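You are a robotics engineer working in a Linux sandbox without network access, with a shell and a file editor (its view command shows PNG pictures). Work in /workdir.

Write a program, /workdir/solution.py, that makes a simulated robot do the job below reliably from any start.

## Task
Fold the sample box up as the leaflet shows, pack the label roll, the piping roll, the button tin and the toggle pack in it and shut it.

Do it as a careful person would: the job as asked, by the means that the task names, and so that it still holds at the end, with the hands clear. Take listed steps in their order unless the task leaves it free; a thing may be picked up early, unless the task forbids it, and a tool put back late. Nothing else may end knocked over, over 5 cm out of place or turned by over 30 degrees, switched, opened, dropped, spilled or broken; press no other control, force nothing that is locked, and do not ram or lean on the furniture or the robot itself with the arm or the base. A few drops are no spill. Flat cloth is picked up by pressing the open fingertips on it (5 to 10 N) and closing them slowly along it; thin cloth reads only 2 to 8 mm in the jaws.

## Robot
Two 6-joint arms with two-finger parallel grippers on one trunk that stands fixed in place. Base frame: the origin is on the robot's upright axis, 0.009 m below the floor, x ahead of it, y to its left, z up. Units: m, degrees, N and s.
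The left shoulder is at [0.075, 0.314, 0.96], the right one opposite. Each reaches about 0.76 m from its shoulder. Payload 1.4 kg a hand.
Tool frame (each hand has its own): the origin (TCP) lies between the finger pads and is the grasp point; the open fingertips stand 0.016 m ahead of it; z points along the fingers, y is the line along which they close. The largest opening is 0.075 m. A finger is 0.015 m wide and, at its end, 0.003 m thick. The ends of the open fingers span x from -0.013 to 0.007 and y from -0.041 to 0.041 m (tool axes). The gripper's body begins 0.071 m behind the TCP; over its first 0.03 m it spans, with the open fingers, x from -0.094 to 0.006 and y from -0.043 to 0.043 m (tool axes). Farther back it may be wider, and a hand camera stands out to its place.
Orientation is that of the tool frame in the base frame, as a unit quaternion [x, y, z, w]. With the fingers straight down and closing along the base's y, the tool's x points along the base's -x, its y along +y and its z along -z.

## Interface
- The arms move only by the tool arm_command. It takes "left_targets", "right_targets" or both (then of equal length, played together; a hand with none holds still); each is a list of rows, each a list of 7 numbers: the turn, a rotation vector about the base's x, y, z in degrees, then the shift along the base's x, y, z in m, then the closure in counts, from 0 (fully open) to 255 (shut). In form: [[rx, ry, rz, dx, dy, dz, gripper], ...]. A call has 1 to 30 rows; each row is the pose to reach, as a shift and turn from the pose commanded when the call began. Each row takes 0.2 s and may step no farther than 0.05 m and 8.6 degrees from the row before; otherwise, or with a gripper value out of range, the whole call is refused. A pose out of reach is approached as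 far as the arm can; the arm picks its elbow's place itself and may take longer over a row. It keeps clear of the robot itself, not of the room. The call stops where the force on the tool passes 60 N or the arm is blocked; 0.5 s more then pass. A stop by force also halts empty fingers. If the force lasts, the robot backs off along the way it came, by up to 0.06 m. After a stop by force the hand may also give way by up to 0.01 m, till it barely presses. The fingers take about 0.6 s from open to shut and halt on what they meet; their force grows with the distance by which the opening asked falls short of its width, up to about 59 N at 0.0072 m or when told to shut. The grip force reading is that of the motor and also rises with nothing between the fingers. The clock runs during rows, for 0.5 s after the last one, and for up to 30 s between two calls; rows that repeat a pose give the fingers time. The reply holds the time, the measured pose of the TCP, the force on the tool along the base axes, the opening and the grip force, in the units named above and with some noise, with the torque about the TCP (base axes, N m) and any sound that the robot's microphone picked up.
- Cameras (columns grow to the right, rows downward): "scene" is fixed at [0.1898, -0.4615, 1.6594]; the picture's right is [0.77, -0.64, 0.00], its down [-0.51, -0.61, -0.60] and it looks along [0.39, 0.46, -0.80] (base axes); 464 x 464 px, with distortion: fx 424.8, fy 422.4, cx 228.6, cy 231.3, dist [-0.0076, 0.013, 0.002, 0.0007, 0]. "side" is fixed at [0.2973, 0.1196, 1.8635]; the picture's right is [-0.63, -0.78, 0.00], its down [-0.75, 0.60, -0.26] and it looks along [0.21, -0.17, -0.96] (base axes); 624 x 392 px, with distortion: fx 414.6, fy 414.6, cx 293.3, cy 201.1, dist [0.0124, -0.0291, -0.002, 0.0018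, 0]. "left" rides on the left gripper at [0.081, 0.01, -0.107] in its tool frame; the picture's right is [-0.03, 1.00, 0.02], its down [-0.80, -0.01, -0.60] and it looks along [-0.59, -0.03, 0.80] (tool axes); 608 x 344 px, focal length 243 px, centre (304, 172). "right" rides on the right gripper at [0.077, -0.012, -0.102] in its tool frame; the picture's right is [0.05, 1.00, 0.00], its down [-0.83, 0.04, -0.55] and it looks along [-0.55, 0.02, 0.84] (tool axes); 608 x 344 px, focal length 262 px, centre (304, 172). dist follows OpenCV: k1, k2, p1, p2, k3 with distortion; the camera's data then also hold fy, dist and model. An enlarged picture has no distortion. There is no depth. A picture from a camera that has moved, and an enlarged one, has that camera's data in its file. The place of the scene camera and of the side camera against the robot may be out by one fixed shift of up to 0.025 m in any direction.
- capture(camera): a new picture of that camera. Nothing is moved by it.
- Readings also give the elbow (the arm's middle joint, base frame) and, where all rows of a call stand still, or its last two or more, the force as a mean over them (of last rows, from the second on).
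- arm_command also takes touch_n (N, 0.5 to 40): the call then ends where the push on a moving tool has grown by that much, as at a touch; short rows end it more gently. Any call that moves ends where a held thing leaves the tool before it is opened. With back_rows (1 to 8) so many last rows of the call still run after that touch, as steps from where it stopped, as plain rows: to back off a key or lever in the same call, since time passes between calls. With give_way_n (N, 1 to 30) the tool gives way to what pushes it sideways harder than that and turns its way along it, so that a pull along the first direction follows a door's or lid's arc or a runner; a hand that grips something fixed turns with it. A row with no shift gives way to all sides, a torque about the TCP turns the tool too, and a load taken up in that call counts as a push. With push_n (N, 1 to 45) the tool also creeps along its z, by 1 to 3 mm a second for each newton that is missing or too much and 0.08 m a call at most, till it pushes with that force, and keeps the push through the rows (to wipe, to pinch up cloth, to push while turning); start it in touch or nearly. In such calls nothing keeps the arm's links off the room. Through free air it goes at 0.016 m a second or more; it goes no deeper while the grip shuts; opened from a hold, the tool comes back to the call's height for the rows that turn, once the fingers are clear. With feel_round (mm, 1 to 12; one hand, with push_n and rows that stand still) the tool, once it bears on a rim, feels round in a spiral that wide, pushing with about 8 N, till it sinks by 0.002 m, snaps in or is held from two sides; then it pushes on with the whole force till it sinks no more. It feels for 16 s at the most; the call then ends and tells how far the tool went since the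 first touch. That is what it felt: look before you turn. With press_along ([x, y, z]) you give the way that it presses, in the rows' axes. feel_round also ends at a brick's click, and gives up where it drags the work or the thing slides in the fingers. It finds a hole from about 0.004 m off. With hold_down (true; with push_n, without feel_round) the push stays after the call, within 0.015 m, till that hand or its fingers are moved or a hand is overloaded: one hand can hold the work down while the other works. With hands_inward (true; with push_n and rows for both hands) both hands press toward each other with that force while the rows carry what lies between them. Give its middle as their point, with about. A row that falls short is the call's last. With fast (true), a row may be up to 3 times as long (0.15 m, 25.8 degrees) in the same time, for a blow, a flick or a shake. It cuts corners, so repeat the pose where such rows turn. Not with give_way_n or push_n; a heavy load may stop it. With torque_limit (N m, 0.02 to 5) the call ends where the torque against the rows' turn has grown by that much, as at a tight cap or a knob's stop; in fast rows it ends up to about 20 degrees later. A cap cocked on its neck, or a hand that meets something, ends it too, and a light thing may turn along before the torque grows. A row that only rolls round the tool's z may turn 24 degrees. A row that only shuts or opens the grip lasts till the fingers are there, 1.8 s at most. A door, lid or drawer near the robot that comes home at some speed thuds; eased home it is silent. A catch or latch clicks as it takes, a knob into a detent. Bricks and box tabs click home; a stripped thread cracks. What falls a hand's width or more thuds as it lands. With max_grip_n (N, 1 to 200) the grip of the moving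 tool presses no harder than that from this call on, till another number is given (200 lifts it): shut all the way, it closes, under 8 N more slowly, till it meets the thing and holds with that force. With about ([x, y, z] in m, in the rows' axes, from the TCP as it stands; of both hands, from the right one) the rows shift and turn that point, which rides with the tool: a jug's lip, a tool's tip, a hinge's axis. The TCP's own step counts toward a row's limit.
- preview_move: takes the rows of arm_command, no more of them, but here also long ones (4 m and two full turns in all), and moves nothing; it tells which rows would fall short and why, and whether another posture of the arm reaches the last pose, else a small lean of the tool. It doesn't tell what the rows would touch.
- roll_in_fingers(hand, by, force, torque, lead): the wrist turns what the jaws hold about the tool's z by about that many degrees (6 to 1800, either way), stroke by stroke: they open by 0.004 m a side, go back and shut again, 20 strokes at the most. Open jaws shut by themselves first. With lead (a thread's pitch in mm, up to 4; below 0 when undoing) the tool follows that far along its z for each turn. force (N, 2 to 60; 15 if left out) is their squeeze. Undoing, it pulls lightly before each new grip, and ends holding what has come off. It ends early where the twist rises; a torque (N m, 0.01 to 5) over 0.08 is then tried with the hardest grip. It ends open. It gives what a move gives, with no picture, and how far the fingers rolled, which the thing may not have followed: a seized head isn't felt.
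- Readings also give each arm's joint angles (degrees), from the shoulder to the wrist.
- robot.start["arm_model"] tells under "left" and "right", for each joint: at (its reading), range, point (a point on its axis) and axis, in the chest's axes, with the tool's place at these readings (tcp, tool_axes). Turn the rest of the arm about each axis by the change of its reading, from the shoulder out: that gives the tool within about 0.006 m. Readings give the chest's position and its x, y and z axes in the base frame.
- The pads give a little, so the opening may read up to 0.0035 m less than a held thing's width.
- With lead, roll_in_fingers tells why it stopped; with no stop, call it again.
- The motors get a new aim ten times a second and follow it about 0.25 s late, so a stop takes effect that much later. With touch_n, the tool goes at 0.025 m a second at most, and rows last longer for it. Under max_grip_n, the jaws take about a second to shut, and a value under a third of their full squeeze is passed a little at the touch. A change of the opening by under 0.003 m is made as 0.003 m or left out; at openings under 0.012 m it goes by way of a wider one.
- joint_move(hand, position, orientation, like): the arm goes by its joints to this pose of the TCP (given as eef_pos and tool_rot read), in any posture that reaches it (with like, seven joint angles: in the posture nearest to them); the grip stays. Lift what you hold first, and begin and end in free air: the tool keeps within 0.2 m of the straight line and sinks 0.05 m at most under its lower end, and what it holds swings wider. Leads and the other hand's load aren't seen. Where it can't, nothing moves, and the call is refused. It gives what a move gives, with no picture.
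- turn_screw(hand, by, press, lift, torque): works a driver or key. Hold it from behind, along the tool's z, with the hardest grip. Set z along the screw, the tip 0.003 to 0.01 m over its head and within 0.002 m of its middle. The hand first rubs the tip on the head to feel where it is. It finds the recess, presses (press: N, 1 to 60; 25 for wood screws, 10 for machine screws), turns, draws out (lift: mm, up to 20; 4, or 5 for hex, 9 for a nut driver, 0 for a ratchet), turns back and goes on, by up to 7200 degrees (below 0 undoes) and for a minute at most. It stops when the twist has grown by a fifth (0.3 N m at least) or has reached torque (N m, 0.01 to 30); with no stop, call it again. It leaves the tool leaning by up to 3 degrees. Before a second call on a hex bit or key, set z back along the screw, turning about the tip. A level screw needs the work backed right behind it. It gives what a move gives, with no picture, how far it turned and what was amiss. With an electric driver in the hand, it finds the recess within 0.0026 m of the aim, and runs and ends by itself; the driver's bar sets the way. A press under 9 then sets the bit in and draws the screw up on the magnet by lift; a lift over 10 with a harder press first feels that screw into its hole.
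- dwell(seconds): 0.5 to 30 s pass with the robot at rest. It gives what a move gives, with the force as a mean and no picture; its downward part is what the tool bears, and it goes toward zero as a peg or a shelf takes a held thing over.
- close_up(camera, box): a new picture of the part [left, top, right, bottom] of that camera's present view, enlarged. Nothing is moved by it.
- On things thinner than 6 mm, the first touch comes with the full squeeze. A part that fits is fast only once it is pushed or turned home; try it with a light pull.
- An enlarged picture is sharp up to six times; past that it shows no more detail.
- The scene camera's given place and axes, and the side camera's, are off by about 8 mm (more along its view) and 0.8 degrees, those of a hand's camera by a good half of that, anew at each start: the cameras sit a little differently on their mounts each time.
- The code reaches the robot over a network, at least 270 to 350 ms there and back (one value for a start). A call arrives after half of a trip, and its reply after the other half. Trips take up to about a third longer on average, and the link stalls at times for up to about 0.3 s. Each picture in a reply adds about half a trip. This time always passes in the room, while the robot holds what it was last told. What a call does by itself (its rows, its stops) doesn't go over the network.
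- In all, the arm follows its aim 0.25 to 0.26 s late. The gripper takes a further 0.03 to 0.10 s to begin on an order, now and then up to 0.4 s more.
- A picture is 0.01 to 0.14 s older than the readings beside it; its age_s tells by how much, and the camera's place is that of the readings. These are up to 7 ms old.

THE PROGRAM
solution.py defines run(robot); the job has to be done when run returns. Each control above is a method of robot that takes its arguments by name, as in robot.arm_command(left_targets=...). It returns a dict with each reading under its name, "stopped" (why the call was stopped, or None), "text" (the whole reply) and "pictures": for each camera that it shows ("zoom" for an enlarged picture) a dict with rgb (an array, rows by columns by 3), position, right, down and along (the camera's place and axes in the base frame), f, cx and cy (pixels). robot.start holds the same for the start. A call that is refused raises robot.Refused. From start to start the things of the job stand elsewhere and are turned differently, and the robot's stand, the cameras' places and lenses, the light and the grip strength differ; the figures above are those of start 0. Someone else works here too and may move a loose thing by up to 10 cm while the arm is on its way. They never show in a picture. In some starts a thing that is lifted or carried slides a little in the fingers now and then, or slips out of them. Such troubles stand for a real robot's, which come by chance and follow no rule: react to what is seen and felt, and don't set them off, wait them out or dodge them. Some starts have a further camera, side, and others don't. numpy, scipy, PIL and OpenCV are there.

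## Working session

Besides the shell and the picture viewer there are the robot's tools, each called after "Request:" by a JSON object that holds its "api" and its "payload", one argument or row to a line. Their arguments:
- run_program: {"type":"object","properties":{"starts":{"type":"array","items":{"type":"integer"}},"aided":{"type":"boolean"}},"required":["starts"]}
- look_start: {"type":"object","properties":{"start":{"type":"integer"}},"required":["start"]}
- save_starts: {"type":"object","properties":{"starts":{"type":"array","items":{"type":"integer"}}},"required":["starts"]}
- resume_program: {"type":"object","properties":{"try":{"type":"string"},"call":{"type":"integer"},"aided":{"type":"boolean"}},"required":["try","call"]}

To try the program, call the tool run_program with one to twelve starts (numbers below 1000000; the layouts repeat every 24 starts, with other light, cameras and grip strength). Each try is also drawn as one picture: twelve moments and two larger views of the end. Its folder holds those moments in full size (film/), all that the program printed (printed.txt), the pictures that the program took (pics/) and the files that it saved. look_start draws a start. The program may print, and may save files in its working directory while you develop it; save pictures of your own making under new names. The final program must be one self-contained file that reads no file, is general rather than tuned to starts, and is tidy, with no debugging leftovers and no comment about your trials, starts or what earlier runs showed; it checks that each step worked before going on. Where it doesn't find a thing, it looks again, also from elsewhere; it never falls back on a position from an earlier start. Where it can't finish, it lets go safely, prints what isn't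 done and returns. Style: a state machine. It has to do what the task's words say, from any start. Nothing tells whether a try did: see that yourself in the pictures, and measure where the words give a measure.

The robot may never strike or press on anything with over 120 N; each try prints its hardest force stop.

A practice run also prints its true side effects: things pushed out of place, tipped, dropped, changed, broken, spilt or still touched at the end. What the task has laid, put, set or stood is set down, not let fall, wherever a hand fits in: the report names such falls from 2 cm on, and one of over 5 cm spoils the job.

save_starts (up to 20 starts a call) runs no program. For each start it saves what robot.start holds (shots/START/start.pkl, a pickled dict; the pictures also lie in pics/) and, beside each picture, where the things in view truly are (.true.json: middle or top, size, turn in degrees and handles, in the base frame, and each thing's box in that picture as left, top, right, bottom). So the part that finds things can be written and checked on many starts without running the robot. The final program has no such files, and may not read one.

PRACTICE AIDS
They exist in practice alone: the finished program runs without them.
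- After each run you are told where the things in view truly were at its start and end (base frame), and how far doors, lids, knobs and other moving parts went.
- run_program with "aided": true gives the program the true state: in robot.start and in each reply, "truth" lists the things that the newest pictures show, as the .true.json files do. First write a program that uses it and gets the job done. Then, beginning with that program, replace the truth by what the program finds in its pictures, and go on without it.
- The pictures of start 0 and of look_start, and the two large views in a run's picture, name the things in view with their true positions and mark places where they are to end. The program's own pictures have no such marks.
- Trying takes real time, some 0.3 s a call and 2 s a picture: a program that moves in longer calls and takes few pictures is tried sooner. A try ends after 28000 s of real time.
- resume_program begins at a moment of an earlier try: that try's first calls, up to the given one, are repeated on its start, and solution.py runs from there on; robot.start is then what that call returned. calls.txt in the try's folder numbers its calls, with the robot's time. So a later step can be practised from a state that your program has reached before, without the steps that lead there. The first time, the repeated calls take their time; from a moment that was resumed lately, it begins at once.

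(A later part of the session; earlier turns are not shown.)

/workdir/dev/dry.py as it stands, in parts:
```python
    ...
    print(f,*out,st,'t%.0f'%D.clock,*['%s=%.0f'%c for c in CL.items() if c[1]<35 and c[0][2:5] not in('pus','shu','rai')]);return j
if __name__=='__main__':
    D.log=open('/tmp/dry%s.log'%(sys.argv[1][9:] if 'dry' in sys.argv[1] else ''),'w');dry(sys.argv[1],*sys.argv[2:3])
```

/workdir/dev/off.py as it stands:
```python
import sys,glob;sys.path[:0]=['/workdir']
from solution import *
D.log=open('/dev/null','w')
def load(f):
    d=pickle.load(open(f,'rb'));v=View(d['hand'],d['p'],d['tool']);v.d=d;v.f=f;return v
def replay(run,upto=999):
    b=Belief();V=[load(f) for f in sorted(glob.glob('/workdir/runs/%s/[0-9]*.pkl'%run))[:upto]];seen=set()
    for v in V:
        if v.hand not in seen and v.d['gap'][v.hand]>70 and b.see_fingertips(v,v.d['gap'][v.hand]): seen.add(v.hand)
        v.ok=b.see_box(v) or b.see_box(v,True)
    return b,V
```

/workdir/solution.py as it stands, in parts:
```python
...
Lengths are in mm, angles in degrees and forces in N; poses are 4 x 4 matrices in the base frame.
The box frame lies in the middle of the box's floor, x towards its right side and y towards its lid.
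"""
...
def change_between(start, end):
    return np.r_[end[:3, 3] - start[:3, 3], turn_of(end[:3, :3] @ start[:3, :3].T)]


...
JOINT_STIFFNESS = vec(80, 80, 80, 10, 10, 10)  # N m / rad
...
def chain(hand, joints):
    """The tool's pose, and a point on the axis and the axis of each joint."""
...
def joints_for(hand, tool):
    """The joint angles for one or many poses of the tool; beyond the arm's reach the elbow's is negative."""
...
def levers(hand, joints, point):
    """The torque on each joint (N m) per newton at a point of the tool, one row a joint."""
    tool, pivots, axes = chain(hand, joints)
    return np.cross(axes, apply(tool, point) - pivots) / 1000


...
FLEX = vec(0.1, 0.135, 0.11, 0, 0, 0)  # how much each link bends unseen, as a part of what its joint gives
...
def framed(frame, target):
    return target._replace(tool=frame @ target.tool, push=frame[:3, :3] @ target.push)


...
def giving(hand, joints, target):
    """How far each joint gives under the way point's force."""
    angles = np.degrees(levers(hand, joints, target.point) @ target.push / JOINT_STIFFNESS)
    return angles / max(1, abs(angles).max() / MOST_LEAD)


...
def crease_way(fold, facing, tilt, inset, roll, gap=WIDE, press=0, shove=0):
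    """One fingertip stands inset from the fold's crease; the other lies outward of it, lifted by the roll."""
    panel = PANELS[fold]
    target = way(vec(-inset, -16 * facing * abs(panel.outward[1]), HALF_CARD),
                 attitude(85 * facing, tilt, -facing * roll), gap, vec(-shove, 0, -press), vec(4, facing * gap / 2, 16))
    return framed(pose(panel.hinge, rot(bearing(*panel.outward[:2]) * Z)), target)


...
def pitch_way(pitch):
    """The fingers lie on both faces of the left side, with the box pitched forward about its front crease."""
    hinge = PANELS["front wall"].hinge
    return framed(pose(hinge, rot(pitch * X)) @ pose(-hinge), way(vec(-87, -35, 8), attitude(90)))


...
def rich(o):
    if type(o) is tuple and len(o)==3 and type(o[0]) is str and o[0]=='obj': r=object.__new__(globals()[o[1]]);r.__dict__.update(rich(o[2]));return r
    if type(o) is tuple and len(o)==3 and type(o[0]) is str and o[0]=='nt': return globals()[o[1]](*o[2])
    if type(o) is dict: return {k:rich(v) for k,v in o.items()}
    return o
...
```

```bash
cd /workdir; W=190 M=40 ./rg 102 0 326 366; for s in 7 9 10; do W=150 M=200 ./rg 102 $s 480 600 | grep -A30 "lower_lid:6"; done
```

```text
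326 crease:30 l[-44 189 4] g66/10 F[4 0 -27] | lw=39
327 crease:31 l[-44 191 3] g13/22 F[4 0 -27] | lw=151 box[504 -77 750 20 0]
329 crease:34 l[65 193 65] g75/0 | lw=89 box[507 -73 750 20 0]
330 SEE l q1.00 m[-9 -2 0] e[4 13 3 1]
330 BRING True [511. -60. 21.] l[3,0,37,16] all -1 crowd 0
330 STROKE left left wing 1 0 89
332 crease:17 l[-40 192 2] g75/0 F[0 0 -4]
333 crease:30 l[-34 190 4] g43/6 F[4 0 -27] | lw=93 box[512 -71 750 20 0]
334 crease:31 l[-17 187 4] g12/0 F[4 0 -27] | lw=168 box[526 -70 750 19 0]
336 crease:34 l[64 194 66] g75/0 | lw=100 box[512 -70 750 20 0]
337 SEE l q1.00 m[-6 -1 0] e[4 13 3 1]
340 SEE r q0.93 m[-1 0 0] e[5 13 3 1]
343 carry:30 r[-110 0 22] g2/26 F[0 0 -1] | box[403 -149 750 -67 0]
344 carry:30 r[-88 0 22] g2/25 F[0 0 -1] | box[396 -174 750 -75 0]
345 release:1 r[-88 0 22] g40/0 F[0 0 -1]
347 SEE r q0.93 m[1 4 0] e[10 8 3 1]
347 BRING False [406. -166. -74.] r[9,4,4,6] all 5 crowd 4
347 BRING True [406. -166. -74.] r[9,4,4,6] all 5 crowd 4
347 STROKE right right wing 1 24 0
349 SEE r q0.98 m[4 0 1] e[10 8 3 1]
351 crease:17 r[73 193 3] g56/0 F[0 0 -4]
352 crease:24 r[73 201 21] g56/0 F[-4 0 -36] | row 13 (right hand): the arm was blocked (hand on something outside); 
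355 crease:24 r[73 199 19] g56/0 F[-4 0 -36] | row 17 (right hand): the arm was blocked (hand on something outside); 
358 crease:24 r[73 201 21] g56/0 F[-4 0 -36] | row 17 (right hand): the arm was blocked (hand on something outside); 
361 crease:24 r[72 200 19] g56/0 F[-4 0 -36] | row 17 (right hand): the arm was blocked (hand on something outside); 

558 lower_lid:6 l[4 18 77] g75/0 F[0 0 -3]
559 lower_lid:7 | l=63
560 SEE r q0.98 m[1 1 0] e[6 2 -1 0]
561 tuck_flap:3 l[4 22 73] g69/0 F[0 0 -3] | l=66
563 tuck_flap:5 l[2 20 72] g69/0 F[0 -1 -3] r[-1 -66 86] g0/41 F[0 -1 0] | f=72
564 tuck_flap:5 l[1 20 73] g69/0 F[-1 -2 -3] r[1 -62 83] g0/41 | f=81 l=67
565 tuck_flap:5 l[-1 20 73] g69/0 F[-1 -2 -2] r[2 -58 80] g0/41 F[0 1 0] | bw=88 f=89 l=70 box[379 -54 735 0 0]
566 tuck_flap:5 l[-1 19 73] g69/0 F[-1 -2 -2] r[2 -55 80] g0/41 F[0 1 0] | bw=86 l=73
567 tuck_flap:5 l[-2 19 73] g69/0 F[-1 -3 -2] r[2 -55 80] g0/41 F[0 1 -1]
568 tuck_flap:5 l[-2 18 70] g70/1 F[-1 -3 -2] r[-2 -56 74] g0/42 F[0 1 -1] | lbe=89 l=76
569 tuck_flap:5 l[-3 17 69] g70/0 F[0 -3 -2] r[0 -57 65] g0/41 F[0 2 -1] | f=94
570 tuck_flap:5 l[-3 13 66] g70/1 F[0 -4 -2] r[0 -59 62] g0/41 F[0 1 0] | bw=88 f=95
571 tuck_flap:5 l[-2 12 64] g67/0 F[0 -4 -3] r[1 -61 60] g0/41 F[0 1 0] | l=78
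572 tuck_flap:5 l[-1 10 62] g67/0 F[0 -4 -3] r[1 -63 59] g0/41 F[0 1 0] | bw=90 l=79
573 tuck_flap:5 l[0 9 60] g67/0 F[1 -4 -3] r[1 -63 59] g0/41 F[0 2 0] | l=81
574 tuck_flap:5 l[0 10 60] g67/1 F[1 -4 -3] r[0 -63 59] g0/41 F[0 2 0]
575 tuck_flap:7 r[0 -126 84] g0/41 | box[383 -59 735 -1 0]
576 SEE r q0.98 m[-4 5 0] e[7 0 -1 0] f-20
577 press_lid:3 l[3 1 49] g73/2 F[0 0 -13] | bw=88 f=84 l=95 box[387 -68 735 -1 0]
581 SEE l q0.99 m[-7 7 0] e[9 1 -1 0] l-4
582 SEE r q0.99 m[0 1 0] e[9 0 -1 0] l-4

515 lower_lid:6 l[1 15 79] g75/1 F[0 0 -3]
517 SEE r q0.95 m[-4 -5 0] e[-3 -1 1 -1] f-3
518 tuck_flap:3 l[-1 17 73] g69/1 F[0 0 -3] | bw=89 l=71 box[393 -42 750 2 0]
521 tuck_flap:5 l[-1 18 73] g69/0 F[0 0 -2] r[0 -62 84] g0/40 | bw=88 f=71 l=72
522 tuck_flap:5 l[-1 20 72] g69/1 F[0 1 -1] r[0 -58 80] g0/39 F[0 1 -1] | bw=85 f=81 l=75
523 tuck_flap:5 l[-2 19 72] g69/0 F[0 0 -1] r[1 -57 81] g0/40 F[0 2 -1] | f=87
524 tuck_flap:5 l[0 21 72] g69/0 F[0 1 0] r[1 -55 79] g0/40 F[0 3 -2] | f=90 box[394 -40 750 2 0]
525 tuck_flap:5 l[-1 20 71] g69/0 r[0 -56 71] g0/40 F[0 3 -2] | f=92 box[395 -38 750 2 0]
526 tuck_flap:5 l[-1 18 68] g69/0 F[0 -1 0] r[-1 -57 65] g0/40 F[0 2 -1] | l=78
527 tuck_flap:5 l[-1 16 65] g69/0 F[0 -1 -1] r[-1 -58 61] g0/40 F[0 2 0] | bw=87
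528 tuck_flap:5 l[1 12 64] g69/0 F[0 -2 -1] r[1 -61 61] g0/40 F[0 2 0] | f=95 box[397 -40 750 1 0]
529 tuck_flap:5 l[1 12 61] g66/0 F[0 -2 -1] r[1 -62 61] g0/40 F[0 2 0] | f=93 l=83
530 tuck_flap:5 l[1 11 60] g66/0 F[0 -2 -1] r[0 -63 59] g0/40 F[0 2 0] | bw=88
531 tuck_flap:5 l[1 11 60] g66/0 F[0 -2 -1] r[0 -63 59] g0/40 F[0 2 0]
532 tuck_flap:7 r[-1 -125 84] g0/40 | box[397 -45 750 1 0]
533 SEE r q1.00 m[0 3 -1] e[-2 -5 1 -1] f-19 rw-3
534 press_lid:3 l[1 2 50] g72/1 F[0 0 -13] | f=86 l=94 box[400 -53 750 0 0]
538 SEE l q0.98 m[3 9 0] e[-8 -6 1 -1] rfe-8
539 SEE r q0.99 m[-2 0 0] e[-6 -6 1 -1] l-4 rfe-9

514 lower_lid:6 l[0 18 76] g74/1 F[0 0 -3]
516 SEE r q0.96 m[-1 3 0] e[-4 2 2 1]
517 tuck_flap:3 l[-2 20 69] g69/0 F[0 0 -3] | l=70
520 tuck_flap:5 l[-2 19 71] g69/0 F[0 0 -1] r[0 -62 84] g0/40 | f=73
521 tuck_flap:5 l[0 20 72] g69/0 F[0 0 -1] r[1 -57 82] g0/39 F[0 1 -1] | bw=85 f=75 l=75 rbe=89 box[396 -56 732 -3 0]
522 tuck_flap:5 l[-2 18 72] g69/0 r[1 -56 81] g0/41 F[0 2 -1] | f=81
523 tuck_flap:5 l[0 21 72] g69/1 F[0 0 1] r[2 -54 80] g0/40 F[0 3 -2] | f=82 box[396 -54 732 -3 0]
524 tuck_flap:5 l[-2 20 71] g69/1 F[-1 0 1] r[1 -55 75] g0/40 F[0 2 -2] | l=78
525 tuck_flap:5 l[-2 18 68] g69/1 F[0 -1 1] r[0 -57 70] g0/40 F[0 2 -2]
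526 tuck_flap:5 l[-2 17 68] g69/0 F[0 -2 0] r[0 -57 69] g0/40 F[0 3 -3]
527 tuck_flap:5 l[0 11 69] g69/0 F[0 -3 -1] r[-1 -66 51] g0/40 F[0 3 -4] | bw=90 f=92 l=72
528 tuck_flap:5 l[3 6 66] g66/1 F[1 -4 -2] r[-1 -62 54] g0/40 F[0 4 -3] | f=108 l=75 box[400 -61 732 -4 0]
529 tuck_flap:5 l[4 6 64] g66/0 F[1 -4 -3] r[-1 -64 54] g0/40 F[0 3 -1] | f=106 l=77
530 tuck_flap:5 l[4 7 63] g66/1 F[1 -3 -3] r[0 -64 57] g0/40 F[0 2 0] | bw=89 f=104 l=80
531 tuck_flap:7 r[1 -126 83] g0/40 | bw=87 f=92 l=85
532 SEE r q0.98 m[-2 5 0] e[-3 0 2 0] bw+3 l-3 f-17
533 press_lid:3 l[-2 7 49] g72/1 F[0 0 -13] | bw=90 f=88 l=92 rbe=91
535 press_lid:5 | bw=87
537 SEE l q0.97 m[-1 1 0] e[-3 -1 2 0] lfe-5
538 SEE r q0.99 m[-1 -1 0] e[-3 0 2 0] lfe-5
```

View /workdir/runs/102_start0/film.png

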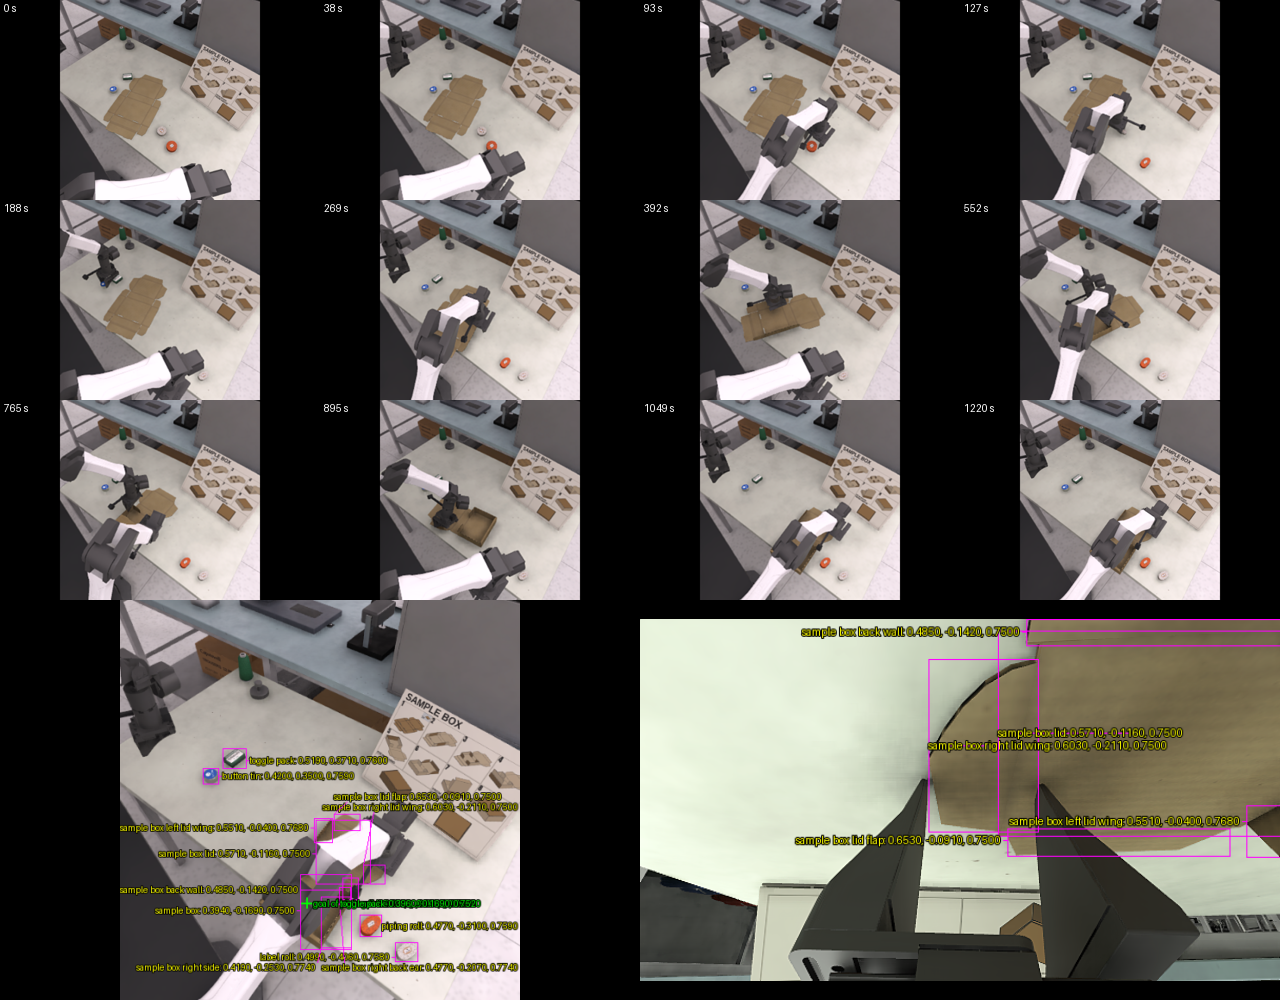

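```bash
cd /workdir && cat dev/dry.py | head -60; grep -h -E "blocked|force on" runs/09[59]*/log.txt runs/102*/log.txt | awk '{print $2}' | sort | uniq -c; grep -h "^352 " runs/102_start0/log.txt | cut -c1-400; sed -n 352,353p runs/102_start0/calls.txt | cut -c1-300
cat > /tmp/a.py <<'E'
import sys;sys.path[:0]=['/workdir']
from solution import *
def load(f):
    j=rich(pickle.load(open('/workdir/runs/'+f,'rb'))[0]);j.arms.belief=j.belief;return j
if __name__=='__main__':
  for f,h,st in(('102_start0/state347','right',('right wing',1,24)),('102_start0/state71','right',('right side',1,16)),('102_start7/state70','right',('left side',1,8))):
    try: j=load(f)
    except Exception as e: print(e);continue
    for tilt in (0,8,16,24):
        w=framed(j.belief.box,crease_way(*st[:2],tilt,8,-3.5,56,36,4));q=joints_for(h,w.tool)
        raw=np.degrees(levers(h,q,w.point)@w.push/JOINT_STIFFNESS);g=giving(h,q,w)
        print(f,tilt,q,raw,g,change_between(w.tool,chain(h,q+g*(1+FLEX))[0]))
E
python3 /tmp/a.py
```

```text
# offline dry run of the job from a dumped state with an ideal robot and no vision: python3 dev/dry.py run/stateN [state] [ticks]
import sys;sys.path[:0]=['/workdir/dev']
from off import *
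import solution as S
class Fake:
    Refused=KeyError
    def __init__(s,a): s.a=a;s.T={h:a.read(h) for h in SIDE};s.g={h:75 for h in SIDE};s.rows=0
    def r(s):
        d=dict(text='heard: click, click',stopped=None,clock=s.rows*.2)
        for h in SIDE: d.update({h+'_eef_pos':s.T[h][:3,3]/1000,h+'_tool_rot':Rotation.from_matrix(s.T[h][:3,:3]).as_quat(),h+'_finger_gap':s.g[h]/1000,h+'_finger_force':0})
        return d
    def arm_command(s,**k):
        w=S.where()
        for h in SIDE:
            if h+'_targets' in k: s.T[h]=s.a.aim[h].tool;s.g[h]=max(s.a.aim[h].gap,45 if w[:3] in('pic','put','cre','con') else 10 if w[:10]=='fold_front' else 3);n=len(k[h+'_targets'])
        s.rows+=n+3;return s.r()
    def dwell(s,seconds): s.rows+=5*seconds;return s.r()
_go=Arms.commands_for
HP=np.concatenate([np.linspace(a,b,8) for s_ in(1,-1) for a,b in[((0,41*s_,16),(-55,43*s_,-37)),((-55,43*s_,-37),(-95,45*s_,-55)),((6,41*s_,16),(6,43*s_,-70)),((-95,45*s_,-55),(-95,0,-55)),((-95,45*s_,-55),(-95,45*s_,-110)),((100,22*s_,-95),(0,22*s_,-110)),((100,22*s_,-95),(100,0,-125))]])
CL={}
def cf(s,hand,aims):
    b=s.belief
    if b.angle('back wall')>30:
        w=S.where();P=edge_points(panel_poses(b.box,b.mean[4:]),slice(None));P=np.r_[P[P[:,2]>b.table+55],[[0,0,0]]]
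        for a in aims:
            Q=np.r_[apply(b.true_pose(hand,a.tool),HP*[1,1,1])];d=min(norm(P[:,None]-Q,axis=-1).min(),(norm(P[:,None]-balls_of(hand,a.tool),axis=-1)-BALL_RADII).min())
            CL[hand[0]+':'+w]=min(CL.get(hand[0]+':'+w,99),d)
    return _go(s,hand,aims)
Arms.commands_for=cf
def dry(f,state=None,ticks=80):
    j,st,*_=pickle.load(open('/workdir/runs/'+f,'rb'));j=rich(j);j.__dict__.setdefault('packed',[]);j.__dict__.setdefault('taken_at',{});j.arms.belief=j.belief;j.arms.robot=Fake(j.arms);st=state or st;out=[]
    def look(s,h): s.belief.cov*=.01
    Bench.look=look;Bench.view=lambda s,h:None;S.sight=lambda b,v,t,p:Sighting(1,p.mean((0,1)),0);Bench.find=lambda s,h,t:s.arms.travel(h,raised(s.grasp_for(h,t)[0],50))
    for i in range(ticks):
        p=j.belief.mean[[0,1,3]].copy()
        try: n=getattr(j,st)()
        except Trouble as e:
            import traceback;out.append('TROUBLE %s %s'%(e,[f'{t.name}:{t.lineno}' for t in traceback.extract_tb(e.__traceback__)[1:-2]]));break
        q=j.belief.mean[[0,1,3]]
        if norm(p-q)>1: out.append('%s%s'%(st[-9:],np.round([*q[:2],wrap(q[2])]).astype(int)))
        st=n
        if st is None: break
    print(f,*out,st,'t%.0f'%D.clock,*['%s=%.0f'%c for c in CL.items() if c[1]<35 and c[0][2:5] not in('pus','shu','rai')]);return j
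if __name__=='__main__':
    D.log=open('/tmp/dry%s.log'%(sys.argv[1][9:] if 'dry' in sys.argv[1] else ''),'w');dry(sys.argv[1],*sys.argv[2:3])
      1 crease:19
      5 crease:20
     16 crease:24
352 crease:24 r[ 73 201  21] g56/0 F[ -4   0 -36] |  row 13 (right hand): the arm was blocked (hand on something outside); 
352 1022.2 s arm_command
353 1023.2 s joint_move
102_start0/state347 0 [  8.   85.3 -77.7  81.1  86.5  -2.7] [ 1.5 12.6  5.8 52.8 -4.4 -4.1] [ 0.4  3.3  1.5 14.  -1.2 -1.1] [-71.9  -3.8 330.4  10.6 -71.2   2. ]
102_start0/state347 8 [  7.9  84.6 -42.1  73.8  86.1  -2.3] [ 1.7 15.2  8.4 42.9 -0.7 -4. ] [ 0.6  4.9  2.7 14.  -0.2 -1.3] [ -4.3   5.2 180.4   4.4 -33.    1.9]
102_start0/state347 16 [ 7.7 84.3 -5.9 66.1 85.8 -1.9] [ 1.8 15.4  8.7 22.8  2.5 -2.7] [ 1.1  9.5  5.3 14.   1.5 -1.7] [-54.4  -2.5 -37.3  -3.4  10.6   2.5]
102_start0/state347 24 [ 7.6 65.2 53.3 37.6 85.5 -1.4] [ 1.6 14.   7.9 12.7  3.6 -1.9] [ 1.6 14.   7.9 12.6  3.6 -1.9] [-181.7  -24.4 -151.7   -9.2   36.2    3.3]
102_start0/state71 0 [ 33.3  85.5 -62.6  80.1  86.6  10.3] [ 1.6 14.   7.2 48.8 -1.8 -6.4] [ 0.5  4.   2.1 14.  -0.5 -1.8] [-26.3 -11.6 266.6  30.3 -46.6   2.4]
102_start0/state71 8 [ 33.7  84.8 -27.5  73.   88.1  11.1] [ 1.8 15.6  8.8 34.   1.7 -5. ] [ 0.7  6.4  3.6 14.   0.7 -2. ] [ -6.1   0.9  93.3   7.9 -13.9   2.6]
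102_start0/state71 16 [34.2 74.5 34.2 54.9 89.8 11.8] [ 1.6 13.8  7.2  6.   3.4 -1.2] [ 1.6 13.8  7.2  6.   3.4 -1.2] [-120.1  -79.7 -151.6  -19.9   22.3    2.8]
102_start0/state71 24 [34.8 61.6 61.2 33.  91.6 12.2] [ 1.6 13.8  7.8 13.2  2.  -1.9] [ 1.6 13.8  7.8 13.2  2.  -1.9] [-155.6 -103.4 -144.8  -23.7   29.3    3.4]
102_start7/state70 0 [13.5 53.2 81.1 45.4 86.5  5.3] [ 1.2  9.9  4.5 -9.2  4.8  0.4] [ 1.2  9.9  4.5 -9.2  4.8  0.4] [-44.1 -16.4 -93.3  -6.4   5.6   1.1]
102_start7/state70 8 [13.7 45.9 94.3 31.6 87.3  6. ] [ 1.2  9.9  5.  -1.7  4.3 -0.4] [ 1.2  9.9  5.  -1.7  4.3 -0.4] [-79.3 -25.2 -82.5  -7.9  13.5   1.6]
102_start7/state70 16 [ 14.1  39.9 106.   17.9  88.3   6.7] [ 1.2  9.9  5.5  5.8  3.5 -1.2] [ 1.2  9.9  5.5  5.8  3.5 -1.2] [-115.6  -34.1  -75.6   -9.4   21.5    2.1]
102_start7/state70 24 [ 14.5  35.3 116.6   3.9  89.4   7.3] [ 1.2  9.9  6.  13.1  2.6 -1.9] [ 1.2  9.9  6.  13.1  2.6 -1.9] [-151.3  -42.9  -72.7  -10.9   29.2    2.8]
```

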